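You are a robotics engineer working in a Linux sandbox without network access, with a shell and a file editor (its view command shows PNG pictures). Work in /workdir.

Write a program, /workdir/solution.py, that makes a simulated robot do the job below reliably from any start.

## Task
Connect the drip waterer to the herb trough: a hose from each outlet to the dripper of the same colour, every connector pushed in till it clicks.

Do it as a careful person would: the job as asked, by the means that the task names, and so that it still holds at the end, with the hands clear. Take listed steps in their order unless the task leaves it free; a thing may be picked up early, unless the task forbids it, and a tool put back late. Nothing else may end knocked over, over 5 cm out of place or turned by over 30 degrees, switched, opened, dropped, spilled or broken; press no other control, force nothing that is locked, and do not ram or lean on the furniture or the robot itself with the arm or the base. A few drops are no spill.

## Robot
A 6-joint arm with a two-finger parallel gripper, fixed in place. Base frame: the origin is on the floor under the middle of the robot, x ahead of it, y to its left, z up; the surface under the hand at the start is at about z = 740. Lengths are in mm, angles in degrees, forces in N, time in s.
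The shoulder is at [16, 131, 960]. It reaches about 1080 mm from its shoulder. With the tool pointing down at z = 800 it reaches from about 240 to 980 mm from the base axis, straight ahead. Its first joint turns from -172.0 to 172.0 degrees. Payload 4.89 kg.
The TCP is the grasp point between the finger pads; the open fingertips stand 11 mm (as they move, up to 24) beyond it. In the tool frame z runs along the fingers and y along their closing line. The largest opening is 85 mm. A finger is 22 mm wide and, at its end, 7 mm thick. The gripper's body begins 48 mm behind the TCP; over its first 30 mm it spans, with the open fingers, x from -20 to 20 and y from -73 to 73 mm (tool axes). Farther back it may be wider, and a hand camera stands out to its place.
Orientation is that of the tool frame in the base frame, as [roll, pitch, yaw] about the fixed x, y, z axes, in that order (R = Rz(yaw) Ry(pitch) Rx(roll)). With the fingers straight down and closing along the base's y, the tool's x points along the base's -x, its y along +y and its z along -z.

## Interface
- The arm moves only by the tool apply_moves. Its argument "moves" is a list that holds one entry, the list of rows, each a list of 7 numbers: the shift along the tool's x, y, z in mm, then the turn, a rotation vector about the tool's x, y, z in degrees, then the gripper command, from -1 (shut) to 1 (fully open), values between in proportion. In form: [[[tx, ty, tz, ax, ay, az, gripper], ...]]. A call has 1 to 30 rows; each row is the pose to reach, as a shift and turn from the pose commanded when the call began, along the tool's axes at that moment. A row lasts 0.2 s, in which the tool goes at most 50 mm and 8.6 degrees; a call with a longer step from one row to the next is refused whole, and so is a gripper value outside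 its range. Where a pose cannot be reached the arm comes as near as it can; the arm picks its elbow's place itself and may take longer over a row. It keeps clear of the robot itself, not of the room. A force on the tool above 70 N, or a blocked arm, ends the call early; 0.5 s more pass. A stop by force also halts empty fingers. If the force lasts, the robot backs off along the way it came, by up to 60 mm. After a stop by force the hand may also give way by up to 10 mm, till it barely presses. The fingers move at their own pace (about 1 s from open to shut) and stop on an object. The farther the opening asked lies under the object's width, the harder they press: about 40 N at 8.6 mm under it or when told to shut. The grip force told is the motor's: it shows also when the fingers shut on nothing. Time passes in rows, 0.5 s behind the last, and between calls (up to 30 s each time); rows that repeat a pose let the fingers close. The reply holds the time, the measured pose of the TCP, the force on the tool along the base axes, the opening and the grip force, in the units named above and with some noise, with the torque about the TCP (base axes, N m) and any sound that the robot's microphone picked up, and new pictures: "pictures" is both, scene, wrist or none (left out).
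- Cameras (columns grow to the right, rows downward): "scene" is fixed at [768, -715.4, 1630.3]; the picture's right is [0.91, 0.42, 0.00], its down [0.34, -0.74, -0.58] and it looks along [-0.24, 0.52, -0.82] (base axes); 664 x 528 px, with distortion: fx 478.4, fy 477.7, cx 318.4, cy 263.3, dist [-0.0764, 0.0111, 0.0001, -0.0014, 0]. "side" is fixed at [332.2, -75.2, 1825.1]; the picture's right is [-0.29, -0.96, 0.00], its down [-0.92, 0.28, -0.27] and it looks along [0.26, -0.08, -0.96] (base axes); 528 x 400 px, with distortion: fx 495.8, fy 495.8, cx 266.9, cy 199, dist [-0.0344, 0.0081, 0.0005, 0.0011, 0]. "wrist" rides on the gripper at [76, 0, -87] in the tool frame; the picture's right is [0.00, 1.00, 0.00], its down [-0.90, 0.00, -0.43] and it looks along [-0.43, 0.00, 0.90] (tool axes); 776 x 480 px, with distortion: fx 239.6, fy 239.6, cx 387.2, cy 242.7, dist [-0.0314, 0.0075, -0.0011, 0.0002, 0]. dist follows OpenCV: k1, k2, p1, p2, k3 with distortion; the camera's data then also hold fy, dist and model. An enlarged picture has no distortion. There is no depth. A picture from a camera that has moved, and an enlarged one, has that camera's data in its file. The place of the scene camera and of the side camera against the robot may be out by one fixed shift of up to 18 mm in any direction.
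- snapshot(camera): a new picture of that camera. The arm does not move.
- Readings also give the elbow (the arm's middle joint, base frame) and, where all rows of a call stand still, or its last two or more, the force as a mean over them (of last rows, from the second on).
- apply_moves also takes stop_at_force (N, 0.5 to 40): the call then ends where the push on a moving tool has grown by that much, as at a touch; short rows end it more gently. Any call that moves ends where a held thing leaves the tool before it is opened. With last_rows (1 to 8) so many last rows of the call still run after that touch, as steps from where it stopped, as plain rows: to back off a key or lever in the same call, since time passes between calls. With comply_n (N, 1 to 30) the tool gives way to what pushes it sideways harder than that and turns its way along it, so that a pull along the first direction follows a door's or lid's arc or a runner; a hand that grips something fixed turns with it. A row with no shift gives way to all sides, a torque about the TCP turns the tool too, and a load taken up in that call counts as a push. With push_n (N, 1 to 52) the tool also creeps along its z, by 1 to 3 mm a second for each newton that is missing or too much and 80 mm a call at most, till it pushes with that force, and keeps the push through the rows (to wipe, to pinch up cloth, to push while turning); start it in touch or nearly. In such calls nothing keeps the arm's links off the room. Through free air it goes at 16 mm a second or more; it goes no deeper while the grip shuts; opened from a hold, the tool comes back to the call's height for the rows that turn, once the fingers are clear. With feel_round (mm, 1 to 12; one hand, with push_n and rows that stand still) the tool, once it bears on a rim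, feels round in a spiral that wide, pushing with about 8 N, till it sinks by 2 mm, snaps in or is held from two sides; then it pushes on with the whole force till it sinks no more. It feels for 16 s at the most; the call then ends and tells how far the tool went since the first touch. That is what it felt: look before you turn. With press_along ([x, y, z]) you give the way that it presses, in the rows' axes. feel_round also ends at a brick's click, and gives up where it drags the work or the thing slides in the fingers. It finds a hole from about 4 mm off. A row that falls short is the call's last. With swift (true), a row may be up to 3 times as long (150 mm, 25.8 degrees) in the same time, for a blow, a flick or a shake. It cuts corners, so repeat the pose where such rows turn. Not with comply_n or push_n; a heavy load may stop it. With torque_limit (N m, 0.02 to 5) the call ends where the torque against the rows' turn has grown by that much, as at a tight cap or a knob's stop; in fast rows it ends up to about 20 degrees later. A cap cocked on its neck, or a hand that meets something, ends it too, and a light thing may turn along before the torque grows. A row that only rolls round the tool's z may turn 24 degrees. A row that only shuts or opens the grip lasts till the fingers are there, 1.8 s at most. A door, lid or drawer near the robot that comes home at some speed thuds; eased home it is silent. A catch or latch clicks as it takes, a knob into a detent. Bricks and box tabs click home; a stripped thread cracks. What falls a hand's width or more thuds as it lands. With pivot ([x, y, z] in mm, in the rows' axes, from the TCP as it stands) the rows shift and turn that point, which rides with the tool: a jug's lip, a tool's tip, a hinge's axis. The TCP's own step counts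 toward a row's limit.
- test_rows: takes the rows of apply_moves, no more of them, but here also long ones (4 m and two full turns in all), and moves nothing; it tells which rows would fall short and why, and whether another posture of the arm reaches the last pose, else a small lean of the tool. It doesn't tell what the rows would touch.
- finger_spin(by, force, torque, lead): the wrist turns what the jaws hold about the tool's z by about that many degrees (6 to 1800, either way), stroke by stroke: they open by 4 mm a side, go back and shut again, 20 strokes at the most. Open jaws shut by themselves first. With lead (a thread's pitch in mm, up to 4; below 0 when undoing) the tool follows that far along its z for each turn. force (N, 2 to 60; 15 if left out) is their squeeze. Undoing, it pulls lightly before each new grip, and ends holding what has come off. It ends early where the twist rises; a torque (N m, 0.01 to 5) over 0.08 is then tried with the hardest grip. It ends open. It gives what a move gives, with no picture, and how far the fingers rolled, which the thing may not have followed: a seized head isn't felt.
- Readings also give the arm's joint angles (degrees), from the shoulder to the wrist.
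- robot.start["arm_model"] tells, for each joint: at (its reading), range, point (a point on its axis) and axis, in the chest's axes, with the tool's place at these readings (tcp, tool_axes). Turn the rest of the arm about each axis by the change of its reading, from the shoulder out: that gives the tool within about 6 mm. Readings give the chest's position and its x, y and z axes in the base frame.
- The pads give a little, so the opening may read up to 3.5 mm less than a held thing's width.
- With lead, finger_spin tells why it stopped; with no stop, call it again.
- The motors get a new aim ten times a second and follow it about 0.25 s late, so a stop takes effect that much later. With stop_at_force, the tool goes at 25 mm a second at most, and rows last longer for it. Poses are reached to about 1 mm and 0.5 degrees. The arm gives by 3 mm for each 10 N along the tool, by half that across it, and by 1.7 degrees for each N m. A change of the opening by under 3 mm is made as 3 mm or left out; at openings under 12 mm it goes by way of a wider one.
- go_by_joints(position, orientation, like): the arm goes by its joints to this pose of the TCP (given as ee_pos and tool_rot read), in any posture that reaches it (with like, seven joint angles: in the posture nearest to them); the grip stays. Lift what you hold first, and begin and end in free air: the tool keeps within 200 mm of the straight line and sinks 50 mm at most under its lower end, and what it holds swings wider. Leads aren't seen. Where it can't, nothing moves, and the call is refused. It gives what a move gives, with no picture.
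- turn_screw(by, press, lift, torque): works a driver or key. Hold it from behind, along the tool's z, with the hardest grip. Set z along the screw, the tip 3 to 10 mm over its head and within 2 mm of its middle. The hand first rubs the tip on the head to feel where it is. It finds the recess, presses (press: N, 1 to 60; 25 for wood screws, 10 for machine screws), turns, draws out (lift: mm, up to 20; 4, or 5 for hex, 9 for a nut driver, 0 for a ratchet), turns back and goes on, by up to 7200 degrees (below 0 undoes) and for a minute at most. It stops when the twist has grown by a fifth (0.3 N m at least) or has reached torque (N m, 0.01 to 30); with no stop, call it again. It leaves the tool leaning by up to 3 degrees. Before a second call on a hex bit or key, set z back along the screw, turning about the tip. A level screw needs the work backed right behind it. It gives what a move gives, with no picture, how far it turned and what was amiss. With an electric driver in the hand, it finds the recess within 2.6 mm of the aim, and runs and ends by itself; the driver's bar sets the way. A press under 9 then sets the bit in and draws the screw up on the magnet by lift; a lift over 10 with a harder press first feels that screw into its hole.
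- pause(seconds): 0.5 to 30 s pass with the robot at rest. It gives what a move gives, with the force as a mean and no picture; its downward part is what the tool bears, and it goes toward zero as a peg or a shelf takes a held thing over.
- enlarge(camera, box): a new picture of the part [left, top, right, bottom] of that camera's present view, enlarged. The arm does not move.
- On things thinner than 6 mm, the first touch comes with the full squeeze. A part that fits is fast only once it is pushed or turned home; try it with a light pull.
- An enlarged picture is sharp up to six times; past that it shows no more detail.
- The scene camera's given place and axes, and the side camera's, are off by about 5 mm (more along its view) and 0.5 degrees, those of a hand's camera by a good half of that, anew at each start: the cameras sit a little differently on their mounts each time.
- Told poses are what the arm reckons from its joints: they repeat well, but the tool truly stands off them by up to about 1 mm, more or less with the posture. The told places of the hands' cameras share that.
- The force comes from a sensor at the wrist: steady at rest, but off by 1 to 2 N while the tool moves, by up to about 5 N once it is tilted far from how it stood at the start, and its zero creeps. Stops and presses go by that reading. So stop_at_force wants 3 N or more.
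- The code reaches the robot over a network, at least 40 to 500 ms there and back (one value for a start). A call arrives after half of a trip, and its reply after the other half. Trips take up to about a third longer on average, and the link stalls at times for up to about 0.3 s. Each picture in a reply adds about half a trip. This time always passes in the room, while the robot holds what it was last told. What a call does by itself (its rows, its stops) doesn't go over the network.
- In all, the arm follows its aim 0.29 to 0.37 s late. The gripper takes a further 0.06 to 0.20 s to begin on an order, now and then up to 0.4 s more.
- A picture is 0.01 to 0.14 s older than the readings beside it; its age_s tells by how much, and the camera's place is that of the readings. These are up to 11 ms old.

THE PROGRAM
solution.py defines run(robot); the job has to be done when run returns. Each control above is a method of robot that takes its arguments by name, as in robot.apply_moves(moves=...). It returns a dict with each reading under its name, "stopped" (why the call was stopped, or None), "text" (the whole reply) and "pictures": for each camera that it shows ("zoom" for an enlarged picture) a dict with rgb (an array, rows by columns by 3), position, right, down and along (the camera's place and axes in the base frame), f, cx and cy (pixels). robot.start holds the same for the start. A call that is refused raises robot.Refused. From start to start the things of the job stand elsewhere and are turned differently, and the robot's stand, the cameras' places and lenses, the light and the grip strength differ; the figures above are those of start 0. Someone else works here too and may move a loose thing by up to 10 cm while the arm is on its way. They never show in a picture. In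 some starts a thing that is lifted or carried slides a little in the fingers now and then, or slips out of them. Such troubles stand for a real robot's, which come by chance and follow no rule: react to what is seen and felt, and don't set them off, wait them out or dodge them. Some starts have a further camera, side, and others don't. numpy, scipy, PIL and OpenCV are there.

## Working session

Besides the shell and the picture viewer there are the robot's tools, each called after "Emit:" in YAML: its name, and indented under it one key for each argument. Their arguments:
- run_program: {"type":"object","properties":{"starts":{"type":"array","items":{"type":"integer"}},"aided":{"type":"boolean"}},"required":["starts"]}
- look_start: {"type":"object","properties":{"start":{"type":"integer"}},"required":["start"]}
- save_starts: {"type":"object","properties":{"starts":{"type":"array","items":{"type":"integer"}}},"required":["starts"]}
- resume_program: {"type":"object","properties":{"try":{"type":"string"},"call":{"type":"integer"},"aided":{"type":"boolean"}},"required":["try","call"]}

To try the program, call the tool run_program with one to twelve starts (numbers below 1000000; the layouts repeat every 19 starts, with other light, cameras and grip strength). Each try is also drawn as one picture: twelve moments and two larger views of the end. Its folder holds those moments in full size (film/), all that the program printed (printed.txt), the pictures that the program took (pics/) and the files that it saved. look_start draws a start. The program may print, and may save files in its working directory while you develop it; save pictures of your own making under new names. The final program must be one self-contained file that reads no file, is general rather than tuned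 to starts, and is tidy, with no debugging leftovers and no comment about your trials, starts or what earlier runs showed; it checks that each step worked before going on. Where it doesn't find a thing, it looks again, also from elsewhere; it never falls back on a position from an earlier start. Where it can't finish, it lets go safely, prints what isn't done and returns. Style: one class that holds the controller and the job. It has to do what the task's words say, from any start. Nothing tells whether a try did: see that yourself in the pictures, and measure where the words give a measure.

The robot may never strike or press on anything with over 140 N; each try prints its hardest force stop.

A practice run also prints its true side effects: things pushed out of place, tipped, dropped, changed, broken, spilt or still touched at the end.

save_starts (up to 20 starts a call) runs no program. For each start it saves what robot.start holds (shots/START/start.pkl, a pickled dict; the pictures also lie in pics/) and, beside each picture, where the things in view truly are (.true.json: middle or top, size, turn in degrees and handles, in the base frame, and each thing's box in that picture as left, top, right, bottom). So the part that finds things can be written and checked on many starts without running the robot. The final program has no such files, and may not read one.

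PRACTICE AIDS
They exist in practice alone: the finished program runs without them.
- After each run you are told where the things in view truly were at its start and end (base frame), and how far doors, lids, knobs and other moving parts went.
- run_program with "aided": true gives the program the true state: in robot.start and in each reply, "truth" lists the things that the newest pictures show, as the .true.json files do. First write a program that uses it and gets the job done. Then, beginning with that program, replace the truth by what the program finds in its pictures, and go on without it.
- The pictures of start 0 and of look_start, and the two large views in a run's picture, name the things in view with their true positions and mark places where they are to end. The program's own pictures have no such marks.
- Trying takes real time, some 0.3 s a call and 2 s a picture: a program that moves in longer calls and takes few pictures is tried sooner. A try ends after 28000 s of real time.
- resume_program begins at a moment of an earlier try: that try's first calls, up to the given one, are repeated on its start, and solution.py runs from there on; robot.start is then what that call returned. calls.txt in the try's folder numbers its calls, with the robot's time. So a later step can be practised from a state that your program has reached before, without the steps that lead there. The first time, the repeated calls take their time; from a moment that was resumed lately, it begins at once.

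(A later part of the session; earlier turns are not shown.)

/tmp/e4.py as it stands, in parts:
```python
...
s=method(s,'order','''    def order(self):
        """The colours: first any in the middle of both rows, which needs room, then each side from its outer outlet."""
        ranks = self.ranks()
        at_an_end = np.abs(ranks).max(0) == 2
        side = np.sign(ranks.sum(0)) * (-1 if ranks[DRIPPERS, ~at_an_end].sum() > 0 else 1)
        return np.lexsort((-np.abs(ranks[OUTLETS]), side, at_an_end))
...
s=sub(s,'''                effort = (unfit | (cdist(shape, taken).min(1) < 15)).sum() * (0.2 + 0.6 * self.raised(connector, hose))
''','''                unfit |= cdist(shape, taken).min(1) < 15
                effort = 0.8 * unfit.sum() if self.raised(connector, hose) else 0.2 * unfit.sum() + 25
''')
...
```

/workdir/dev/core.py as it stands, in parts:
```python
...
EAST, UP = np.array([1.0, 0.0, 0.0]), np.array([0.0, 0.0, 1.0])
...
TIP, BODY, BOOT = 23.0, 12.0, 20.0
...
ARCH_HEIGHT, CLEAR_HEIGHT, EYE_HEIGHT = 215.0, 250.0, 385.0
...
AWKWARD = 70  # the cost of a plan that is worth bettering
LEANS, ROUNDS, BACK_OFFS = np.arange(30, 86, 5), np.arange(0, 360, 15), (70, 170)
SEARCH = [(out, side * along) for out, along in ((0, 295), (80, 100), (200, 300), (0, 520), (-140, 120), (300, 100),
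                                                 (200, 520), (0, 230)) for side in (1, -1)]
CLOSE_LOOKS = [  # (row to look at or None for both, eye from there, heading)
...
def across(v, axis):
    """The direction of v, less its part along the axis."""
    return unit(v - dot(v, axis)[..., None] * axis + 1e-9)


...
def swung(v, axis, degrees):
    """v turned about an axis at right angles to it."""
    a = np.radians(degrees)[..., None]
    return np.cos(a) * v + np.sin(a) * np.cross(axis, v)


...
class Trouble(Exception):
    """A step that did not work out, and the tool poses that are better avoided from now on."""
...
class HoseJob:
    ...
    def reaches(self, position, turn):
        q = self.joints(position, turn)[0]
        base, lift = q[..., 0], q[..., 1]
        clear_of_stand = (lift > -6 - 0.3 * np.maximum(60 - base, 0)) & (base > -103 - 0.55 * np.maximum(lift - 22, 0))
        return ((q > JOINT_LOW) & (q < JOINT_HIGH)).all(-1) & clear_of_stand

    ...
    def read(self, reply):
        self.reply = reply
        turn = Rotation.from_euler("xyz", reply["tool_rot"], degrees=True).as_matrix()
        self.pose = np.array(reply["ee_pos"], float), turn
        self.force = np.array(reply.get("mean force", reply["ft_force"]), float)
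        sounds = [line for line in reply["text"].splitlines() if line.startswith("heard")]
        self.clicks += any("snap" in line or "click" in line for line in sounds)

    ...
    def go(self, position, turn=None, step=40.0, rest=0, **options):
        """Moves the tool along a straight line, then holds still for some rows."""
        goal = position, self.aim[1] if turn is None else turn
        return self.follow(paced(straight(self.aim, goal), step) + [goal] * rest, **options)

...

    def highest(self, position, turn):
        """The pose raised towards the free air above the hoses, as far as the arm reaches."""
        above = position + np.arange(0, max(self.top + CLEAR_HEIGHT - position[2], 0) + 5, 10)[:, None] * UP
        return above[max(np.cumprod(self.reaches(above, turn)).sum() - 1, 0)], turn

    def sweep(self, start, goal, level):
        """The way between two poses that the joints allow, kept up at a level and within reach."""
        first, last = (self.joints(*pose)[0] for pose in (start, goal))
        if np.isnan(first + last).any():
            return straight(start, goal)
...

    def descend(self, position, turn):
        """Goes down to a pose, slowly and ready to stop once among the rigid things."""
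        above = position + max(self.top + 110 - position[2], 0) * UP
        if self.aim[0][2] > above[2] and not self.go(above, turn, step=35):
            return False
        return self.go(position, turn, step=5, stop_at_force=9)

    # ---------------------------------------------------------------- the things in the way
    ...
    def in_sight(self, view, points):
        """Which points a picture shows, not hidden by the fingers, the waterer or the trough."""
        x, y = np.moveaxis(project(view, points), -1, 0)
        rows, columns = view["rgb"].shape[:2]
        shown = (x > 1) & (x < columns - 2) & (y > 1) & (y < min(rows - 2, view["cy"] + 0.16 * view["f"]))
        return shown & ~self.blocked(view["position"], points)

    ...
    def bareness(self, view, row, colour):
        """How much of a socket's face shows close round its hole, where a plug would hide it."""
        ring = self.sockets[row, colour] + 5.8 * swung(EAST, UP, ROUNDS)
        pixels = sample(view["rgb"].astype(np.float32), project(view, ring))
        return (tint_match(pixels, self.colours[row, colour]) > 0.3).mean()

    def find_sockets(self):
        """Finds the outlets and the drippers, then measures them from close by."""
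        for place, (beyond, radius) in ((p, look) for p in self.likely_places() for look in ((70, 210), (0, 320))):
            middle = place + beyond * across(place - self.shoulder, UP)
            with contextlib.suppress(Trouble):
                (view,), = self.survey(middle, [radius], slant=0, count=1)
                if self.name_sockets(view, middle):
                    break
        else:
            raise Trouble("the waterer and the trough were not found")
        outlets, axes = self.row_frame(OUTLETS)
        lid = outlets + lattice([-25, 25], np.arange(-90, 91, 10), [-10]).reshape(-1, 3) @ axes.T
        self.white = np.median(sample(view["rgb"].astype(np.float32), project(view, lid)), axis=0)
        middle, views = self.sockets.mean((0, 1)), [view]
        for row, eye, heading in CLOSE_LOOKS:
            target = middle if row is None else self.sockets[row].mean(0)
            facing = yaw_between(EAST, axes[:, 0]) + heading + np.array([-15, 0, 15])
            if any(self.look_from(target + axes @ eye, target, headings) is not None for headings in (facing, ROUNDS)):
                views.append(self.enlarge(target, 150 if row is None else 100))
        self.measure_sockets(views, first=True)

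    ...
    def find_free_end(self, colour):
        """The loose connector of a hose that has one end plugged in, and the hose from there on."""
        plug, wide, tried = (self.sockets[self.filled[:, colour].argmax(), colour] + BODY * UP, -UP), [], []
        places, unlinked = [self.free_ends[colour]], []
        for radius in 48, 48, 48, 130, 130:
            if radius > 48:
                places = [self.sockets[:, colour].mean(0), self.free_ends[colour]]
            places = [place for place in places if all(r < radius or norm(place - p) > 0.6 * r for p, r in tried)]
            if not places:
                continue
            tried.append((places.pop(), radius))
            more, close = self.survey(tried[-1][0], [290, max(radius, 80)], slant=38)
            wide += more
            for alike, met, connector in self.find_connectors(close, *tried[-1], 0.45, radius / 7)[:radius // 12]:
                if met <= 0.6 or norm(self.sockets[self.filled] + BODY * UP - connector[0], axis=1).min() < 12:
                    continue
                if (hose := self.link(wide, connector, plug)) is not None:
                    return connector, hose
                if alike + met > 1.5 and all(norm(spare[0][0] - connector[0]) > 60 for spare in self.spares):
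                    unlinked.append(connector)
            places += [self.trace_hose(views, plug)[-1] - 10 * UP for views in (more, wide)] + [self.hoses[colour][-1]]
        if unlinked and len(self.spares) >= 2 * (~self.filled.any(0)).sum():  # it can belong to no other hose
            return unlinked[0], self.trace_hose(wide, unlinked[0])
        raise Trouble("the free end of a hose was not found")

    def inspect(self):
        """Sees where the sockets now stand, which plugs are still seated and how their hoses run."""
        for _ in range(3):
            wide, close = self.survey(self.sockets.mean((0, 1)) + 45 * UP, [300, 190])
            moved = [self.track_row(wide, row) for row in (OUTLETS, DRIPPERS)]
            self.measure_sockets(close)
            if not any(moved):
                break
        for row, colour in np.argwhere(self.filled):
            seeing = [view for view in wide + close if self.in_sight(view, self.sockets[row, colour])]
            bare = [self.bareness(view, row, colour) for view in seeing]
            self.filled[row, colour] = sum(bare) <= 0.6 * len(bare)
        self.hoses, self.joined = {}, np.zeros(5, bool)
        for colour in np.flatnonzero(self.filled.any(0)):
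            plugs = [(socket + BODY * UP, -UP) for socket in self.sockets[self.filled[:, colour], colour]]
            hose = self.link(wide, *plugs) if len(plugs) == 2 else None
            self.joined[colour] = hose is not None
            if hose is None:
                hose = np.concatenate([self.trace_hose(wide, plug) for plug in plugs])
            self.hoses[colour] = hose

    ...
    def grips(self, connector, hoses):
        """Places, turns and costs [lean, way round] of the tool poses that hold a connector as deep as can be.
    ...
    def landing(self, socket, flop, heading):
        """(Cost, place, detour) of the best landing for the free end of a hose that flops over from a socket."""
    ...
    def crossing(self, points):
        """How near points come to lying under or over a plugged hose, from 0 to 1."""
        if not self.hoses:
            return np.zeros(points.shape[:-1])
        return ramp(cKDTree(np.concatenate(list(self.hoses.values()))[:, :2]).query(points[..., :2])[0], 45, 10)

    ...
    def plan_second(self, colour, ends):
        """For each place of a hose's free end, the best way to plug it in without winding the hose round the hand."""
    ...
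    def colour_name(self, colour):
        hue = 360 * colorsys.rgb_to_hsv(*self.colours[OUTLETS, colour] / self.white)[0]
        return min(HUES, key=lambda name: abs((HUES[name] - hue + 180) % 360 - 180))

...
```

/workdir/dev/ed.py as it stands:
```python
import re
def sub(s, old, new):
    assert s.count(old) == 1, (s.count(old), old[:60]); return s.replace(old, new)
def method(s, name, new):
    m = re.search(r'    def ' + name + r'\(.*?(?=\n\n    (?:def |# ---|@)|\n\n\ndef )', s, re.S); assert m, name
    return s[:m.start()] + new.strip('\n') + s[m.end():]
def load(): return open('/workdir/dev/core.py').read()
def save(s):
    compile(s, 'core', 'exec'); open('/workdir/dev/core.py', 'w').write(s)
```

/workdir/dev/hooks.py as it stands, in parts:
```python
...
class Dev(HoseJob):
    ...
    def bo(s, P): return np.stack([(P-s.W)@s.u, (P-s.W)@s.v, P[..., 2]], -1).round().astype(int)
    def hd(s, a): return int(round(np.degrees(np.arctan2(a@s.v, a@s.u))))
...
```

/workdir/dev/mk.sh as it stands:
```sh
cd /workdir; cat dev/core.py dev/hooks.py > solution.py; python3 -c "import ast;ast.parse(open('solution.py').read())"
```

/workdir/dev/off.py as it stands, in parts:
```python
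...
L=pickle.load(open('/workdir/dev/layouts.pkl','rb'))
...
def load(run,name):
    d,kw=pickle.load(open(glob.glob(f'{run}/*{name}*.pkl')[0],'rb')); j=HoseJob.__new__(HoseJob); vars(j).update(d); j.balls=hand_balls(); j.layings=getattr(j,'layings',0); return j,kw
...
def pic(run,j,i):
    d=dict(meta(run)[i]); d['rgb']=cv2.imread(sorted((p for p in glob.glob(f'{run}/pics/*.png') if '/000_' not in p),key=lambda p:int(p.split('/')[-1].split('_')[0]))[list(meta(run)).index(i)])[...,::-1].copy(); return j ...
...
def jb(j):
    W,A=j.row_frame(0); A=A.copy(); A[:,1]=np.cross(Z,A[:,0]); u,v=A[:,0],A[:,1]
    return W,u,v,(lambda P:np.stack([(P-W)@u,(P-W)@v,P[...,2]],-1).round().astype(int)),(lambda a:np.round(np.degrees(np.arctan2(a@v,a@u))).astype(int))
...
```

```bash
cd /workdir; python3 - <<'EOF'
exec(open('/workdir/dev/off.py').read())
for k in range(19):
    W,u,v=L[k]; print(k,'W',W[:2].round(),'base in board',np.round([-W[:2]@u[:2],-W[:2]@v[:2]]),'yaw',round(float(np.degrees(np.arctan2(u[1],u[0])))),end=' | ' if k%2==0 else '\n')
EOF
echo; cat dev/t9.py | cut -c1-250
```

```text
0 W [ 552. -243.] base in board [-545.  258.] yaw 2 | 1 W [ 418. -404.] base in board [-581.  -24.] yaw -46
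2 W [ 324. -652.] base in board [-703.  188.] yaw -49 | 3 W [ 471. -329.] base in board [-569.  -83.] yaw -43
4 W [687. 195.] base in board [-640.  316.] yaw 42 | 5 W [ 325. -601.] base in board [-662.  169.] yaw -47
6 W [539. -41.] base in board [-537.   64.] yaw 3 | 7 W [396.  56.] base in board [-396.  -54.] yaw 0
8 W [551. 344.] base in board [-625.  177.] yaw 48 | 9 W [ 291. -554.] base in board [-611.  135.] yaw -50
10 W [ 529. -165.] base in board [-525.  177.] yaw 1 | 11 W [ 703. -139.] base in board [-708.  114.] yaw -2
12 W [565.  96.] base in board [-566.  -85.] yaw 1 | 13 W [ 686. -237.] base in board [-666.  289.] yaw 4
14 W [578. 276.] base in board [-602.  218.] yaw 45 | 15 W [ 604. -195.] base in board [-614.  159.] yaw -3
16 W [ 500. -348.] base in board [-605.  -71.] yaw -41 | 17 W [ 219. -552.] base in board [-558.  204.] yaw -48
18 W [549. 109.] base in board [-554.  -82.] yaw 3 | 
exec(open('/workdir/dev/off.py').read())
def mk(s):
    W,u,v=L[s]; d=pickle.load(open(f'/workdir/shots/{s}/start.pkl','rb')); R=type('R',(),{'start':d}); j=HoseJob(R)
    P=lambda a,b,z:W*[1,1,0]+a*u+b*v+z*Z
    j.sockets=np.array([[P(0,b,836) for b in (-40,40,-80,80,0)],[P(161,b,837) for b in (-140,-70,0,70,140)]]); j.top=836.
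    for a,b in ((404,364),(324,284),(244,204),(-221,-261),(-311,-351)):
        for p,q in ((a,b),(b,a)):
            h=np.array([P(x,p,755) for x in range(-6,170,6)]+[P(175+20*np.sin(t),(p+q)/2+(p-q)/2*np.cos(t),755) for t in np.linspace(0,np.pi,10)]+[P(x,q,755) for x in range(168,-7,-6)])
            j.spares.append(((P(-26,p,758),-u),h))
    return j,W,u,v,P
def cr(j,held,goal,hoses,tether,hang):
    up,ov=j.plan_carry(held,goal,hoses,tether,hang); sh=np.linspace(0,1,30)[:,None]; bad=sum((~j.reaches(*w(sh))).sum() for w in (up,ov)); p,t=up(1)
    return ('' if (t@held[1])[2]<-.999 else '*')+(f' BAD{bad}' if bad else '')
if __name__=='__main__':
  for s in map(int,sys.argv[1:]):
    j,W,u,v,P=mk(s); hd=lambda a:int(round(np.degrees(np.arctan2(a@v,a@u)))); out=f'L{s:2d} '; t=time.time()
    def lay(colour,con,hose,shift):
        global out; out+=f' LAY v{(con[0]-W)@v:.0f}>{(con[0]+shift-W)@u:.0f},{(con[0]+shift-W)@v:.0f}'; k=[i for i,x in enumerate(j.spares) if x[0] is con]
        if k: j.spares[k[0]]=((con[0]+shift,con[1]),hose+shift*np.linspace(1,0,len(hose))[:,None])
        return bool(k)
    j.lay_aside=lay
    for c in (["byprg".index(k) for k in os.environ["ORD"]] if "ORD" in os.environ else j.order()):
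        try: p=j.choose(c,j.spares,j.plan_first)
        except Trouble: p=j.choose(c,j.spares,j.plan_first)
        cost,grip,seat,row,con,hose,B,det=p
        S=j.sockets[row,c]; f=across(B-S,Z)
        out+=f'| {"byprg"[c]} {"OD"[row]} v{(con[0]-W)@v:.0f} l{angle(grip[1][:,2],con[1]):.0f} h{hd(seat[1][:,2])} d{np.linalg.norm(det):.0f} ({(B-W)@u:.0f},{(B-W)@v:.0f}) c{cost:.0f}'
        H=across(seat[1][:,2],Z); held=((con[0]-grip[0])@grip[1],con[1]@grip[1]); j.aim=grip; hv=holding_pose(held,H,S+60*Z+det); out+=cr(j,held,hv,list(j.hoses.values()),None,held[0]+((B-det/2-S)*[1,1,0]-175*Z)@hv[1])
        j.spares=[x for x in j.spares if np.linalg.norm(x[0][0]-con[0])>1 and np.linalg.norm(x[0][0]-hose[-1])>25]; j.filled[row,c]=True
        ax=unit(-Z-.3*f); t_=np.linspace(0,1,68)[:,None]; a,b=S+32*Z,B-20*ax
        j.hoses[c]=(1-t_)**3*a+3*t_*(1-t_)**2*(a+200*Z+20*f)+3*t_**2*(1-t_)*(b-300*ax)+t_**3*b
        cost,grip,seat=j.choose(c,[((B,ax),j.hoses[c][::-1])],j.plan_second)[:3]; out+=f' > g{hd(grip[1][:,2])} h{hd(seat[1][:,2])} c{cost:.0f}'
        held=((B-grip[0])@grip[1],ax@grip[1]); j.aim=grip; out+=cr(j,held,holding_pose(held,across(seat[1][:,2],Z),j.sockets[1-row,c]+20*Z),[h for k,h in j.hoses.items() if k!=c],S+32*Z,None)
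        j.filled[:,c]=True; a,b=j.sockets[:,c]+32*Z; r=np.linspace(0,np.pi,68)[:,None]; n=across(np.cross(b-a,Z),Z); j.hoses[c]=a+(b-a)*(1-np.cos(r))/2+np.sin(r)*(150*Z+20*n*np.sign(n@f))
    print(out,'%.0fs'%(time.time()-t),flush=True)
```

```bash
cd /workdir; ls runs/026_start140/*plan* | xargs -n1 basename | paste -s; cat > dev/t23.py <<'EOF'
# t23.py run:call  seat/landing table
exec(open('/workdir/dev/off.py').read())
for a in sys.argv[1:]:
    run,n=a.split(':'); fs=sorted(glob.glob(f'runs/{run}/*_plan1.pkl')); f=min(fs,key=lambda f:abs(int(f.split('/')[-1][:4])-int(n))); j,kw=load('runs/'+run,f.split('/')[-1][:-4]); W,u,v,bo,hd=jb(j); c=kw['colour']
    print(f,j.colour_name(c),{j.colour_name(k):bo(h[::11]).tolist() for k,h in j.hoses.items()})
    for row,socket in enumerate(j.sockets[:,c]):
        seats=j.grips((socket+BODY*UP,-UP),list(j.hoses.values()))
        for w in range(24):
            cost=seats[2][:,w]
            if cost.min()<80:
                turn=seats[1][0,w]; out=f"{'OD'[row]} h{hd(turn[:,2])} seat {cost.min():.0f} l{LEANS[cost.argmin()]}"
                for side in 1,-1:
                    aw,pl,det=j.landing(socket,side*turn[:,1],across(turn[:,2],UP)); out+=f' | {aw:.0f} {bo(pl)[:2]} d{norm(det):.0f} x{90*j.crossing(pl):.0f}'
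                print(out)
EOF
python3 dev/t23.py 026_start140:530
```

```text
0074_plan1.pkl	0133_plan2.pkl	0190_plan1.pkl	0252_plan2.pkl	0321_plan2.pkl	0385_plan1.pkl	0472_plan1.pkl	0534_plan2.pkl	0618_plan1.pkl	0703_plan2.pkl	0795_plan2.pkl	0862_plan2.pkl	0927_plan2.pkl	0996_plan2.pkl	1054_plan1.pkl	1117_plan2.pkl
runs/026_start140/0472_plan1.pkl blue {'yellow': [[0, 40, 868], [3, 25, 931], [38, 20, 984], [98, 35, 999], [118, -14, 968], [138, -68, 943], [160, -70, 882]], 'purple': [[0, -80, 868], [20, -52, 921], [49, -10, 961], [76, 27, 1003], [126, 39, 968], [164, 31, 917], [161, -1, 876]]}
O h-75 seat 53 l45 | 100 [ 70 -55] d0 x17 | 155 [-54 -87] d0 x0
O h-90 seat 30 l45 | 100 [ 64 -72] d0 x0 | 164 [-64 -72] d0 x0
O h-105 seat 51 l40 | 91 [ 93 -57] d100 x33 | 170 [-70 -54] d0 x0
O h-120 seat 46 l55 | 100 [  56 -110] d40 x0 | 171 [-71 -35] d0 x0
O h-135 seat 58 l55 | 65 [  36 -122] d40 x0 | 168 [-68 -17] d0 x0
O h-165 seat 49 l35 | 74 [ -10 -129] d40 x0 | 164 [-47  14] d0 x0
O h180 seat 33 l35 | 88 [  -7 -124] d64 x1 | 172 [-32  24] d0 x36
O h120 seat 25 l30 | 171 [-71 -44] d0 x0 | 125 [52 -2] d50 x90
O h105 seat 12 l35 | 170 [-70 -25] d0 x0 | 102 [54  7] d0 x90
O h90 seat 9 l45 | 164 [-64  -8] d0 x0 | 95 [ 94 -49] d100 x42
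O h75 seat 18 l35 | 156 [-53   8] d0 x0 | 100 [ 70 -26] d0 x52
D h0 seat 1 l35 | 101 [193 -76] d0 x31 | 2 [ 193 -204] d0 x0
D h-15 seat 7 l35 | 100 [209 -87] d0 x0 | 2 [ 175 -210] d0 x0
D h-30 seat 30 l40 | 100 [ 221 -101] d0 x0 | 2 [ 156 -212] d0 x0
D h-45 seat 28 l30 | 100 [ 229 -118] d0 x0 | 2 [ 138 -208] d0 x0
D h-60 seat 34 l30 | 65 [ 250 -126] d40 x0 | 2 [ 121 -200] d0 x0
D h75 seat 11 l55 | 36 [ 101 -117] d50 x0 | 29 [ 250 -131] d40 x0
D h60 seat 3 l35 | 95 [ 109 -102] d50 x2 | 31 [ 250 -155] d40 x0
D h45 seat 1 l35 | 125 [121 -90] d50 x45 | 29 [ 243 -177] d40 x0
D h30 seat 1 l35 | 139 [135 -81] d50 x83 | 24 [ 230 -197] d40 x0
D h15 seat 1 l35 | 140 [176 -70] d0 x78 | 14 [ 208 -194] d0 x0
```

```bash
cd /workdir; python3 dev/t23.py 026_start140:190 026_start140:618 | cut -c1-420
```

```text
runs/026_start140/0190_plan1.pkl purple {'yellow': [[0, 40, 868], [14, 24, 931], [39, 2, 988], [79, -14, 1034], [114, -38, 991], [145, -63, 939], [161, -70, 876]]}
O h-75 seat 23 l30 | 100 [ 70 -95] d0 x0 | 67 [ -54 -127] d0 x0
O h-90 seat 40 l30 | 34 [  84 -112] d40 x0 | 115 [ -64 -112] d0 x0
O h-105 seat 71 l40 | 9 [  53 -128] d0 x0 | 170 [-70 -94] d0 x0
O h-120 seat 67 l50 | 3 [  39 -140] d0 x0 | 171 [-71 -75] d0 x0
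O h-135 seat 40 l50 | 2 [  22 -148] d0 x0 | 168 [-68 -57] d0 x0
O h-150 seat 77 l50 | 5 [   4 -151] d0 x0 | 160 [-60 -40] d0 x0
O h-165 seat 61 l30 | 17 [ -15 -150] d0 x0 | 164 [-47 -26] d0 x0
O h180 seat 14 l30 | 35 [ -32 -144] d0 x0 | 172 [-32 -16] d0 x0
O h120 seat 1 l35 | 135 [ -78 -134] d100 x0 | 125 [ 52 -42] d50 x27
O h105 seat 1 l35 | 170 [-70 -65] d0 x0 | 102 [ 54 -33] d0 x51
O h90 seat 1 l35 | 164 [-64 -48] d0 x0 | 100 [ 64 -48] d0 x21
O h75 seat 1 l35 | 156 [-53 -32] d0 x0 | 59 [  89 -112] d100 x0
O h60 seat 1 l35 | 172 [-39 -20] d0 x0 | 47 [  76 -116] d64 x0
O h45 seat 13 l75 | 162 [-22 -12] d0 x0 | 28 [  82 -117] d40 x0
D h-15 seat 49 l30 | 100 [209  53] d0 x0 | 140 [175 -70] d0 x80
D h-30 seat 12 l45 | 100 [221  39] d0 x0 | 137 [135 -59] d50 x90
D h-45 seat 4 l35 | 100 [229  22] d0 x0 | 125 [120 -50] d50 x90
D h-60 seat 13 l30 | 69 [250  14] d40 x0 | 100 [121 -60] d0 x90
D h60 seat 52 l45 | 100 [122  60] d0 x0 | 31 [250 -15] d40 x0
D h45 seat 30 l60 | 125 [121  50] d50 x0 | 91 [243 -37] d40 x0
D h30 seat 57 l45 | 139 [135  59] d50 x0 | 100 [220 -40] d0 x0
runs/026_start140/0618_plan1.pkl red {'yellow': [[0, 40, 868], [19, 38, 928], [72, 61, 953], [127, 75, 928], [138, 15, 929], [150, -45, 934], [161, -69, 876]], 'blue': [[0, -40, 868], [29, -52, 922], [65, -92, 959], [73, -104, 1013], [101, -90, 976], [142, -118, 934], [160, -139, 876]], 'purple': [[0, -80, 868], [35, -37, 895], [55, 21, 913], [65, 79, 940], [125, 73, 929], [171, 36, 905], [162, -1, 876]]}
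O h-45 seat 8 l40 | 28 [ 82 116] d40 x34 | 163 [-23  12] d0 x28
O h-60 seat 2 l35 | 47 [ 76 116] d64 x35 | 172 [-40  21] d0 x4
O h-75 seat 1 l35 | 60 [ 89 112] d100 x45 | 155 [-93  64] d100 x0
O h-90 seat 1 l35 | 100 [64 48] d0 x90 | 133 [-84  74] d64 x0
O h-105 seat 1 l35 | 103 [53 32] d0 x90 | 116 [-89  71] d40 x0
O h-120 seat 4 l40 | 125 [52 42] d50 x90 | 111 [-76 116] d64 x0
O h-135 seat 12 l65 | 140 [22 12] d0 x49 | 78 [-68 103] d0 x0
O h-150 seat 30 l50 | 143 [4 9] d0 x45 | 64 [-59 120] d0 x0
O h120 seat 55 l30 | 131 [-89  66] d40 x0 | 2 [ 40 140] d0 x0
O h105 seat 48 l30 | 115 [-89  90] d40 x0 | 9 [ 54 127] d0 x0
O h90 seat 26 l40 | 101 [-64 112] d0 x0 | 34 [ 84 112] d40 x46
O h75 seat 43 l35 | 57 [-53 128] d0 x0 | 100 [70 94] d0 x85
D h0 seat 36 l30 | 101 [193 134] d0 x0 | 103 [193   6] d0 x66
D h-15 seat 35 l30 | 100 [209 123] d0 x0 | 140 [175   0] d0 x90
D h-30 seat 34 l55 | 100 [221 109] d0 x0 | 136 [135  11] d50 x90
D h-45 seat 24 l45 | 100 [229  92] d0 x0 | 125 [120  20] d50 x71
D h-60 seat 11 l50 | 69 [250  84] d40 x0 | 100 [121  10] d0 x72
D h60 seat 36 l30 | 26 [105 140] d40 x0 | 69 [250  55] d40 x0
D h45 seat 41 l50 | 40 [107 135] d64 x0 | 91 [243  33] d40 x0
D h30 seat 47 l40 | 57 [107 148] d100 x0 | 100 [220  30] d0 x0
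D h15 seat 53 l30 | 140 [176 140] d0 x0 | 100 [208  16] d0 x27
```

```bash
cd /workdir; for r in runs/026_*; do echo -n "${r##*start}: "; awk '/CLICK after/{n=7; printf "| "} /^ +\.?#[0-9]+ t/{ if(n>0){n--; s=$0; sub(/.*p \[/,"",s); sub(/\].*/,"",s); split(s,a," "); if(n<5) printf "%d ", a[3]} }' $r/log.txt; echo; done; cat > dev/t24.py <<'EOF'
# t24.py run:call  decomposition of a second-end plan
exec(open('/workdir/dev/off.py').read())
for a in sys.argv[1:]:
    run,n=a.split(':'); fs=sorted(glob.glob(f'runs/{run}/*_plan2.pkl')); f=min(fs,key=lambda f:abs(int(f.split('/')[-1][:4])-int(n))); j,kw=load('runs/'+run,f.split('/')[-1][:-4]); W,u,v,bo,hd=jb(j); c=kw['colour']
    bp=j.best_pair
    def spy(g,s,e):
        r=bp(g,s,e); (cost,gp,sp),w=r; l,gi=np.unravel_index(np.nan_to_num(norm(g[0]-gp[0],axis=-1)+norm(g[1]-gp[1],axis=(2,3)),nan=99).argmin(),g[2].shape); e=np.broadcast_to(e,(11,24,24))
        print(f[-24:],j.colour_name(c),'cost %.0f grip %.0f seat %.0f extra %.0f'%(cost,g[2][l,gi],s[2][l,w],e[l,gi,w]),'g',hd(gp[1][:,2]),'h',hd(sp[1][:,2]))
        print('  grips',[(int(hd(g[1][1,k][:,2])),round(g[2][1,k]),round(e[1,k,w])) for k in range(24) if g[2][1,k]<99]); print('  seats',[(int(hd(s[1][1,k][:,2])),round(s[2][1,k]),round(e[1,gi,k])) for k in range(24) if s[2][1,k]<99]); return r
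    j.best_pair=spy; j.plan_second(c,kw['ends'])
EOF
python3 dev/t24.py 026_start136:260 026_start145:250 026_start142:260 026_start143:250
```

```text
135: | 901 1019 1081 1082 1095 | 919 1038 1089 1089 1195 | 875 875 875 1107 1107 | 921 959 935 934 1053 | 880 997 1080 1080 1085 | 917 1035 1086 1086 1192 | 908 1026 1088 1088 1084 | 923 1040 1083 1083 1113 | 913 1031 1082 1082 1085 | 919 1038 1089 1089 1196 
136: | 921 1038 1081 1081 1123 | 917 1036 1087 1087 1188 | 920 1039 1090 1090 1105 | 922 1039 1082 1082 1171 | 932 993 1084 1084 1116 | 919 1037 1089 1089 1179 | 920 1039 1090 1090 1077 | 923 1040 1082 1082 1194 | 892 1010 1082 1082 1111 | 920 1038 1090 1090 1158 
140: | 921 1038 1081 1081 1090 | 922 1039 1082 1082 1194 | 919 1038 1089 1089 1097 | 922 1039 1082 1082 1172 | 922 1039 1081 1081 1104 | 920 1038 1081 1081 1170 | 918 984 959 959 967 | 901 901 901 1188 1188 | 921 1038 1081 1081 1102 | 924 1041 1083 1083 1178 
142: | 922 1039 1082 1081 1088 | 920 1039 1089 1089 1187 | 909 909 909 1085 1084 | 943 1011 1081 1081 1169 | 911 954 1073 1084 1084 | 919 1038 1090 1090 1167 | 918 1037 1088 1088 1087 | 922 1039 1082 1082 1123 | 920 1039 1090 1090 1088 | 920 1039 1090 1090 1192 
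143: | 920 1039 1090 1090 1086 | 921 1038 1081 1081 1182 | 916 1035 1087 1087 1087 | 918 1036 1088 1088 1130 | 921 1038 1081 1081 1077 | 921 1039 1090 1090 1177 | 917 917 917 1087 1086 | 922 1039 1082 1082 1179 | 917 1036 1087 1087 1077 | 921 1037 1081 1081 1182 
145: | 917 1036 1087 1087 1086 | 920 1039 1090 1090 1122 | 912 912 912 1090 1090 | 921 1038 1081 1081 1115 | 920 1039 1090 1090 1085 | 918 1037 1088 1088 1183 | 910 1027 1090 1090 1087 | 925 1042 1086 1086 1194 | 911 1031 1081 1081 1084 | 919 1037 1090 1090 1181 Traceback (most recent call last):
  File "/workdir/dev/t24.py", line 10, in <module>
    j.best_pair=spy; j.plan_second(c,kw['ends'])
                     ~~~~~~~~~~~~~^^^^^^^^^^^^^^
  File "<string>", line 1064, in plan_second
  File "/workdir/dev/t24.py", line 7, in spy
    r=bp(g,s,e); (cost,gp,sp),w=r; l,gi=np.unravel_index(np.nan_to_num(norm(g[0]-gp[0],axis=-1)+norm(g[1]-gp[1],axis=(2,3)),nan=99).argmin(),g[2].shape); e=np.broadcast_to(e,(11,24,24))
                                                                                                                                                            ~~~~~~~~~~~~~~~^^^^^^^^^^^^^^
    return _broadcast_to(array, shape, subok=subok, readonly=True)
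    it = np.nditer(
        (array,), flags=['multi_index', 'refs_ok', 'zerosize_ok'] + extras,
        op_flags=['readonly'], itershape=shape, order='C')
ValueError: operands could not be broadcast together with remapped shapes [original->remapped]: (12,24,24)  and requested shape (11,24,24)
```

```bash
cd /workdir; sed -i 's/(11,24,24)/(len(LEANS),24,24)/' dev/t24.py; python3 dev/t24.py 026_start136:260 026_start145:250 026_start142:260 026_start143:250 | cut -c1-420; for s in 142 135; do awk '/CLICK after/{k++; if(k==3)n=9} n>0{n--; print}' runs/026_start$s/log.txt | cut -c1-170; done
```

```text
_start136/0268_plan2.pkl purple cost 47 grip 2 seat 1 extra 41 g 19 h -32
  grips [(-54, 52, 59), (-84, 87, 72), (126, 36, 55), (115, 37, 53), (104, 43, 52), (94, 33, 50), (83, 14, 48), (72, 10, 46), (60, 8, 44), (48, 5, 43), (35, 3, 42), (19, 2, 41), (0, 6, 42), (-24, 25, 45)]
  seats [(43, 94, 13), (13, 77, 24), (-2, 31, 30), (-17, 9, 36), (-32, 1, 41), (-47, 2, 47), (-62, 7, 53), (58, 62, 7)]
_start145/0253_plan2.pkl purple cost 55 grip 8 seat 1 extra 43 g 31 h -31
  grips [(124, 34, 56), (113, 33, 54), (102, 33, 52), (91, 26, 51), (79, 15, 49), (68, 10, 47), (56, 9, 46), (44, 9, 44), (31, 8, 43), (16, 12, 43)]
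  seats [(-1, 36, 32), (-16, 12, 37), (-31, 1, 43), (-46, 6, 49), (-61, 16, 55), (59, 60, 9), (44, 95, 15)]
_start142/0262_plan2.pkl purple cost 58 grip 10 seat 8 extra 38 g 25 h -25
  grips [(-89, 95, 19), (94, 28, 49), (83, 18, 47), (71, 10, 45), (59, 8, 43), (47, 12, 42)]
  seats [(50, 78, 12), (35, 90, 17), (5, 90, 29), (-10, 32, 35), (-25, 4, 40), (-40, 1, 46), (-55, 3, 52), (65, 64, 7)]
_start143/0256_plan2.pkl purple cost 33 grip 16 seat 3 extra 8 g 145 h -46
  grips [(-82, 82, 71), (180, 52, 4), (143, 29, 6), (131, 42, 6), (98, 31, 60), (87, 39, 58), (76, 27, 57), (65, 17, 55), (53, 9, 53), (42, 8, 52), (29, 8, 50), (16, 8, 49), (2, 10, 48), (-56, 49, 60)]
  seats [(-1, 29, 50), (-16, 6, 56), (-31, 1, 7), (-46, 1, 6), (-61, 3, 5), (59, 64, 27), (44, 95, 33), (14, 57, 45)]
#232 t452 CLICK after 10 calls
  .#233 t453.1 p [ 219.3 -588.3  861.8] F [2.0, 1.9, 0.8] w 14.0 q [-98  29   0 130 198  63 -29] 
  .#234 t455.1 p [ 218.7 -588.2  861.5] F [0.42, 1.74, -0.64] w 29.7 q [-98  29   0 130 198  63 -29] 
  .#235 t460.7 p [ 193.2 -545.1  909.7] F [0.2, 2.1, -1.6] w 29.7 q [-103   16    0  137  191   60  -33] 
  .#236 t461.7 p [ 193.3 -545.1  909.8] F [0.22, 2.09, -1.69] w 29.7 q [-103   16    0  137  190   60  -33] 
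  .#237 t462.8 p [ 193.3 -545.1  909.8] F [0.23, 2.09, -1.71] w 29.7 q [-103   16    0  137  190   60  -33] 
  .#238 t465.0 p [ 253.1 -439.3 1085. ] F [-1.1, 0.3, -1.1] w 29.7 q [-73 -13   0 126 146 109 -10] 
  .#239 t466.1 p [ 253.2 -439.6 1084.5] F [-0.95, 0.23, -0.99] w 29.7 q [-73 -13   0 126 146 109 -10] 
  .#242 t467.6 p [ 253.2 -439.6 1084.5] F [-0.95, 0.24, -0.98] w 29.7 q [-73 -13   0 126 146 109 -10] 
#227 t475 CLICK after 10 calls
  .#228 t476.1 p [ 253.2 -685.3  855.6] F [0.1, -0.2, 2.9] w 13.7 q [-97  54   0 112 236  55 -12] 
  .#229 t478.1 p [ 253.2 -685.2  855.6] F [-0.02, -0.43, 2.37] w 29.6 q [-96  54   0 112 237  56 -12] 
  .#230 t483.8 p [ 220.4 -626.9  875.7] F [0.2, -0.5, 1.9] w 29.6 q [-102   49    0  124  242   51  -14] 
  .#231 t484.9 p [ 220.3 -627.   875.7] F [0.11, -0.41, 1.84] w 29.6 q [-102   49    0  124  242   51  -14] 
  .#232 t486.0 p [ 220.3 -627.   875.7] F [0.12, -0.43, 1.87] w 29.6 q [-102   49    0  124  242   51  -14] 
  .#233 t488.9 p [ 136.6 -627.  1107.6] F [0.2, -1.0, 0.2] w 29.6 q [-103    6    0   98  124   71  -38] 
  .#234 t490.1 p [ 136.6 -627.4 1107.7] F [0.33, -0.91, 0.39] w 29.6 q [-102    6    0   98  124   72  -38] 
  .#237 t492.0 p [ 136.6 -627.4 1107.7] F [0.36, -0.97, 0.41] w 29.6 q [-102    6    0   98  124   72  -38] 
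```

```bash
cd /workdir; cat > /tmp/e5.py <<'EOF'
exec(open('/workdir/dev/ed.py').read()); s=load()
s=method(s,'highest','''    def highest(self, position, turn):
        """The pose raised towards the free air above the hoses: straight up or, where the arm has to, aslant."""
        slants = np.multiply.outer([0, 0.25, 0.5], swung(across(-turn[:, 2], UP), UP, np.array(SWINGS))).reshape(-1, 3)
        rises = np.arange(0, max(self.top + CLEAR_HEIGHT - position[2], 0) + 5, 10)
        above = position + rises[:, None] * (UP + slants[:, None])
        steps = np.cumprod(self.reaches(above[:, 1:], turn), 1).sum(1)
        best = (steps - 12 * norm(slants, axis=1).round(2)).argmax()
        return above[best, steps[best]], turn
''')
s=method(s,'descend','''    def descend(self, position, turn):
        """Goes down to a pose, slowly and ready to stop once among the rigid things."""
        slow, back = max(self.top + 110 - position[2], 0), self.aim[0] - position
        if back[2] > slow and not self.go(position + slow / back[2] * back, turn, step=35):
            return False
        return self.go(position, turn, step=5, stop_at_force=9)
''')
s=sub(s,'''LEANS, ROUNDS, BACK_OFFS = np.arange(30, 86, 5), np.arange(0, 360, 15), (70, 170)
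''','''LEANS, ROUNDS, BACK_OFFS = np.arange(30, 86, 5), np.arange(0, 360, 15), (70, 170)
SWINGS = np.array([0, 35, -35, 70, -70, 105, -105, 140, -140])  # ways out for the hand, from straight behind it
''')
s=sub(s,"np.array(SWINGS)","SWINGS")
s=sub(s,'''    def find_sockets(self):''','''    def seated(self, views, row, colour):
        """Whether a plug still hides the face of its socket."""
        bare = [self.bareness(view, row, colour) for view in views if self.in_sight(view, self.sockets[row, colour])]
        return sum(bare) <= 0.6 * len(bare)

    def find_sockets(self):''')
s=sub(s,'''            seeing = [view for view in wide + close if self.in_sight(view, self.sockets[row, colour])]
            bare = [self.bareness(view, row, colour) for view in seeing]
            self.filled[row, colour] = sum(bare) <= 0.6 * len(bare)
''','''            self.filled[row, colour] = self.seated(wide + close, row, colour)
''')
s=sub(s,'''        plug, wide, tried = (self.sockets[self.filled[:, colour].argmax(), colour] + BODY * UP, -UP), [], []
''','''        row = self.filled[:, colour].argmax()
        plug, wide, tried = (self.sockets[row, colour] + BODY * UP, -UP), [], []
''')
s=sub(s,'''            wide += more
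''','''            wide += more
            if not self.seated(wide, row, colour):
                raise Trouble("a connector has come out of its socket")
''')
save(s)
EOF
python3 /tmp/e5.py; awk 'length>120{print FNR": "length}' dev/core.py; cat > /tmp/t.py <<'EOF'
exec(open('/workdir/dev/off.py').read())
for run in sorted(glob.glob('runs/026_*')):
    out=run[-3:]+': '
    for f in sorted(glob.glob(run+'/*_held.pkl')):
        j,kw=load(run,f.split('/')[-1][:-4]); W,u,v,bo,hd=jb(j)
        p,t=j.pose; p=p-(20 if p[2]>830 else 0)*UP; b=p-70*t[:,2]; h=j.highest(b,t)[0]; d=h-b
        if h[2]<1075 or norm(d[:2])>1: out+=f"[{bo(b).tolist()} h{hd(t[:,2])} > {(bo(h)-bo(b)).tolist()}] "
    print(out, j.highest(p+400*UP,t)[0]-p)
    # bareness of fresh plugs in the free-end survey
    res=[]
    for f in sorted(glob.glob(run+'/*_plan2.pkl')):
        n=f.split('/')[-1][:4]; j,kw=load(run,n+'_plan2'); c=kw['colour']; _,k2=load(run,n+'_survey'); views=[pic(run,j,i) for i in k2['views'][0]]; row=j.filled[:,c].argmax()
        b=[j.bareness(v,row,c) for v in views if j.in_sight(v,j.sockets[row,c])]; e=[j.bareness(v,1-row,c) for v in views if j.in_sight(v,j.sockets[1-row,c])]
        res.append(f'{np.mean(b):.2f}/{len(b)} e{np.mean(e) if e else -1:.2f}')
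    print('   ',res)
EOF
python3 /tmp/t.py
```

```text
135: [[34, 245, 830] h180 > [-49, 42, 260]] [[8, -219, 844] h-180 > [-46, 38, 240]] [[9, -221, 843] h169 > [-75, 94, 240]] [[156, -233, 858] h21 > [-56, 14, 230]] [[38, 366, 830] h179 > [-99, 84, 260]] [[38, 285, 827] h180 > [-99, 85, 260]]  [  0.   0. 400.]
    ['0.12/5 e1.00', '0.00/5 e0.80', '0.00/5 e0.88', '0.00/5 e0.81', '0.00/5 e0.46']
136: [[49, 246, 815] h-180 > [-18, -65, 270]] [[46, -310, 816] h180 > [0, 0, 250]] [[214, -255, 845] h96 > [-54, -27, 240]] [[48, 365, 814] h179 > [-52, -43, 270]]  [  0.   0. 400.]
    ['0.06/5 e0.98', '0.02/5 e0.90', '0.00/5 e0.77', '0.00/5 e0.79', '0.00/5 e0.78']
140:  [  0.   0. 400.]
    ['0.12/5 e0.97', '0.02/5 e0.94', '0.01/5 e0.81', '0.00/5 e0.54', '0.00/5 e0.63', '0.00/5 e0.72', '0.00/5 e0.66', '0.00/5 e0.72', '0.00/5 e0.73', '0.00/5 e0.79']
142: [[48, 245, 815] h180 > [-18, -65, 270]] [[38, -220, 827] h-180 > [-50, 42, 260]] [[27, -317, 836] h-180 > [-44, 36, 230]] [[47, 365, 816] h179 > [-51, 44, 270]] [[47, 285, 815] h180 > [-18, -65, 270]]  [  0.   0. 400.]
    ['0.03/5 e1.00', '0.07/5 e0.97', '0.03/5 e0.78', '0.03/5 e0.95', '0.03/5 e0.77']
143: [[58, -189, 835] h145 > [-48, -40, 250]] [[48, -317, 815] h-180 > [-18, 65, 270]] [[-57, 80, 932] h-1 > [9, -36, 150]]  [  0.   0. 400.]
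    ['0.16/5 e1.00', '0.01/5 e0.93', '0.00/5 e0.67', '0.00/5 e0.86', '0.00/5 e0.69']
145: [[49, 246, 815] h180 > [-18, -65, 270]] [[44, 366, 821] h-180 > [-52, -44, 270]]  [  0.   0. 400.]
    ['0.02/5 e1.00', '0.03/5 e0.92', '0.06/5 e0.88', '0.00/5 e0.91', '0.00/5 e0.69']
```

```bash
cd /workdir; cat > /tmp/e6.py <<'EOF'
exec(open('/workdir/dev/ed.py').read()); s=load()
s=method(s,'highest','''    def highest(self, position, turn):
        """The pose raised towards the free air above the hoses: straight up or, where the arm has to, aslant."""
        slants = np.multiply.outer([0, 0.25, 0.5], swung(EAST, UP, ROUNDS)).reshape(-1, 3)
        rises = np.arange(0, max(self.top + CLEAR_HEIGHT - position[2], 0) + 5, 10)
        above = position + rises[:, None] * (UP + slants[:, None])
        steps = np.cumprod(self.reaches(above[:, 1:], turn), 1).sum(1)
        outwards = slants @ across(position - self.sockets.mean((0, 1)), UP)
        best = (steps - 12 * norm(slants, axis=1) + outwards).argmax()
        return above[best, steps[best]], turn
''')
s=sub(s,'''SWINGS = np.array([0, 35, -35, 70, -70, 105, -105, 140, -140])  # ways out for the hand, from straight behind it
''','')
save(s)
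EOF
python3 /tmp/e6.py; python3 /tmp/t.py | grep -v "^    "; sh dev/mk.sh
```

```text
135: [[34, 245, 830] h180 > [-58, 29, 260]] [[8, -219, 844] h-180 > [-59, 11, 240]] [[9, -221, 843] h169 > [-114, -38, 240]] [[156, -233, 858] h21 > [-54, -18, 230]] [[38, 366, 830] h179 > [-97, 86, 260]] [[38, 285, 827] h180 > [-60, -3, 240]]  [  0.   0. 400.]
136: [[49, 246, 815] h-180 > [-47, 49, 270]] [[46, -310, 816] h180 > [0, 0, 250]] [[214, -255, 845] h96 > [-44, -41, 240]] [[48, 365, 814] h179 > [-66, -16, 270]]  [  0.   0. 400.]
140:  [  0.   0. 400.]
142: [[48, 245, 815] h180 > [-38, 55, 270]] [[38, -220, 827] h-180 > [-64, 12, 260]] [[27, -317, 836] h-180 > [-52, 24, 230]] [[47, 365, 816] h179 > [-52, 43, 270]] [[47, 285, 815] h180 > [-39, 55, 270]]  [  0.   0. 400.]
143: [[58, -189, 835] h145 > [-55, -30, 250]] [[48, -317, 815] h-180 > [-66, -16, 270]] [[-57, 80, 932] h-1 > [19, 33, 150]]  [  0.   0. 400.]
145: [[49, 246, 815] h180 > [-47, 49, 270]] [[44, 366, 821] h-180 > [-68, 1, 270]]  [  0.   0. 400.]
```

```bash
cd /workdir; ls; ls dev runs; wc -l dev/core.py dev/core_v10.py; diff dev/core.py dev/core_v10.py
```

```text
dev
pics
runs
shots
solution.py
start0
dev:
base.py
core.py
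core_v1.py
core_v10.py
core_v2.py
core_v3.py
core_v4.py
core_v5.py
core_v6.py
core_v7.py
core_v8.py
core_v9.py
e1.py
e2.py
e3.py
e4.py
e5.py
ed.py
ev.py
faults.py
fix.pkl
hooks.py
lay.py
layouts.pkl
lg.sh
lg2.sh
lg3.sh
lg4.sh
mk.sh
mont.py
off.py
pc.py
resume.py
t1.py
t10.py
t11.py
t12.py
t13.py
t14.py
t15.py
t16.py
t17.py
t18.py
t19.py
t2.py
t20.py
t21.py
t22.py
t23.py
t24.py
t3.py
t4.py
t5.py
t6.py
t7.py
t8.py
t9.py
vis.py
wt.py
x1.py
x2.py
x3.py
x4.py

runs:
002_start6
003_start6
004_start6
005_start6
006_start1
006_start10
006_start14
006_start3
007_start12
007_start2
007_start7
007_start9
008_start0
008_start1
008_start10
008_start12
008_start13
008_start14
008_start15
008_start16
008_start18
008_start2
008_start3
008_start6
009_start7
010_start0
010_start13
010_start3
011_start11
011_start6
012_start19
012_start21
012_start22
012_start26
012_start28
012_start32
013_start38
013_start40
013_start41
013_start43
013_start45
013_start46
013_start47
013_start49
013_start53
013_start55
014_start57
014_start59
014_start60
014_start62
014_start64
014_start65
014_start66
014_start68
014_start70
014_start74
015_start58
015_start61
015_start63
015_start67
015_start69
015_start71
015_start72
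015_start73
015_start75
015_start76
016_start100
016_start101
016_start102
016_start103
016_start104
016_start105
016_start106
016_start107
016_start108
016_start109
017_start100
018_start100
019_start100
019_start102
019_start104
019_start106
019_start108
020_start110
020_start111
020_start112
020_start113
020_start114
020_start115
020_start116
020_start117
021_start117
022_start111
023_start117
024_start111
025_start118
025_start119
025_start120
025_start121
025_start122
025_start123
025_start124
025_start125
025_start126
025_start127
026_start135
026_start136
026_start140
026_start142
026_start143
026_start145
  1433 dev/core.py
  1420 dev/core_v10.py
  2853 total
447,454c447,449
<         """The pose raised towards the free air above the hoses: straight up or, where the arm has to, aslant."""
<         slants = np.multiply.outer([0, 0.25, 0.5], swung(EAST, UP, ROUNDS)).reshape(-1, 3)
<         rises = np.arange(0, max(self.top + CLEAR_HEIGHT - position[2], 0) + 5, 10)
<         above = position + rises[:, None] * (UP + slants[:, None])
<         steps = np.cumprod(self.reaches(above[:, 1:], turn), 1).sum(1)
<         outwards = slants @ across(position - self.sockets.mean((0, 1)), UP)
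<         best = (steps - 12 * norm(slants, axis=1) + outwards).argmax()
<         return above[best, steps[best]], turn
---
>         """The pose raised towards the free air above the hoses, as far as the arm reaches."""
>         above = position + np.arange(0, max(self.top + CLEAR_HEIGHT - position[2], 0) + 5, 10)[:, None] * UP
>         return above[max(np.cumprod(self.reaches(above, turn)).sum() - 1, 0)], turn
482,483c477,478
<         slow, back = max(self.top + 110 - position[2], 0), self.aim[0] - position
<         if back[2] > slow and not self.go(position + slow / back[2] * back, turn, step=35):
---
>         above = position + max(self.top + 110 - position[2], 0) * UP
>         if self.aim[0][2] > above[2] and not self.go(above, turn, step=35):
718,722d712
<     def seated(self, views, row, colour):
<         """Whether a plug still hides the face of its socket."""
<         bare = [self.bareness(view, row, colour) for view in views if self.in_sight(view, self.sockets[row, colour])]
<         return sum(bare) <= 0.6 * len(bare)
< 
807,808c797
<         row = self.filled[:, colour].argmax()
<         plug, wide, tried = (self.sockets[row, colour] + BODY * UP, -UP), [], []
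---
>         plug, wide, tried = (self.sockets[self.filled[:, colour].argmax(), colour] + BODY * UP, -UP), [], []
819,820d807
<             if not self.seated(wide, row, colour):
<                 raise Trouble("a connector has come out of its socket")
842c829,831
<             self.filled[row, colour] = self.seated(wide + close, row, colour)
---
>             seeing = [view for view in wide + close if self.in_sight(view, self.sockets[row, colour])]
>             bare = [self.bareness(view, row, colour) for view in seeing]
>             self.filled[row, colour] = sum(bare) <= 0.6 * len(bare)
1094,1095c1083
<                 unfit |= cdist(shape, taken).min(1) < 15
<                 effort = 0.8 * unfit.sum() if self.raised(connector, hose) else 0.2 * unfit.sum() + 25
---
>                 effort = (unfit | (cdist(shape, taken).min(1) < 15)).sum() * (0.2 + 0.6 * self.raised(connector, hose))
1328c1316
<         """The colours: first any in the middle of both rows, which needs room, then each side from its outer outlet."""
---
>         """The colours: first any in the middle of both rows, which needs room, then on from the trough's nearer end."""
1331,1332c1319
<         side = np.sign(ranks.sum(0)) * (-1 if ranks[DRIPPERS, ~at_an_end].sum() > 0 else 1)
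<         return np.lexsort((-np.abs(ranks[OUTLETS]), side, at_an_end))
---
>         return np.lexsort((ranks[DRIPPERS] * (-1 if ranks[DRIPPERS, ~at_an_end].sum() > 0 else 1), at_an_end))
```

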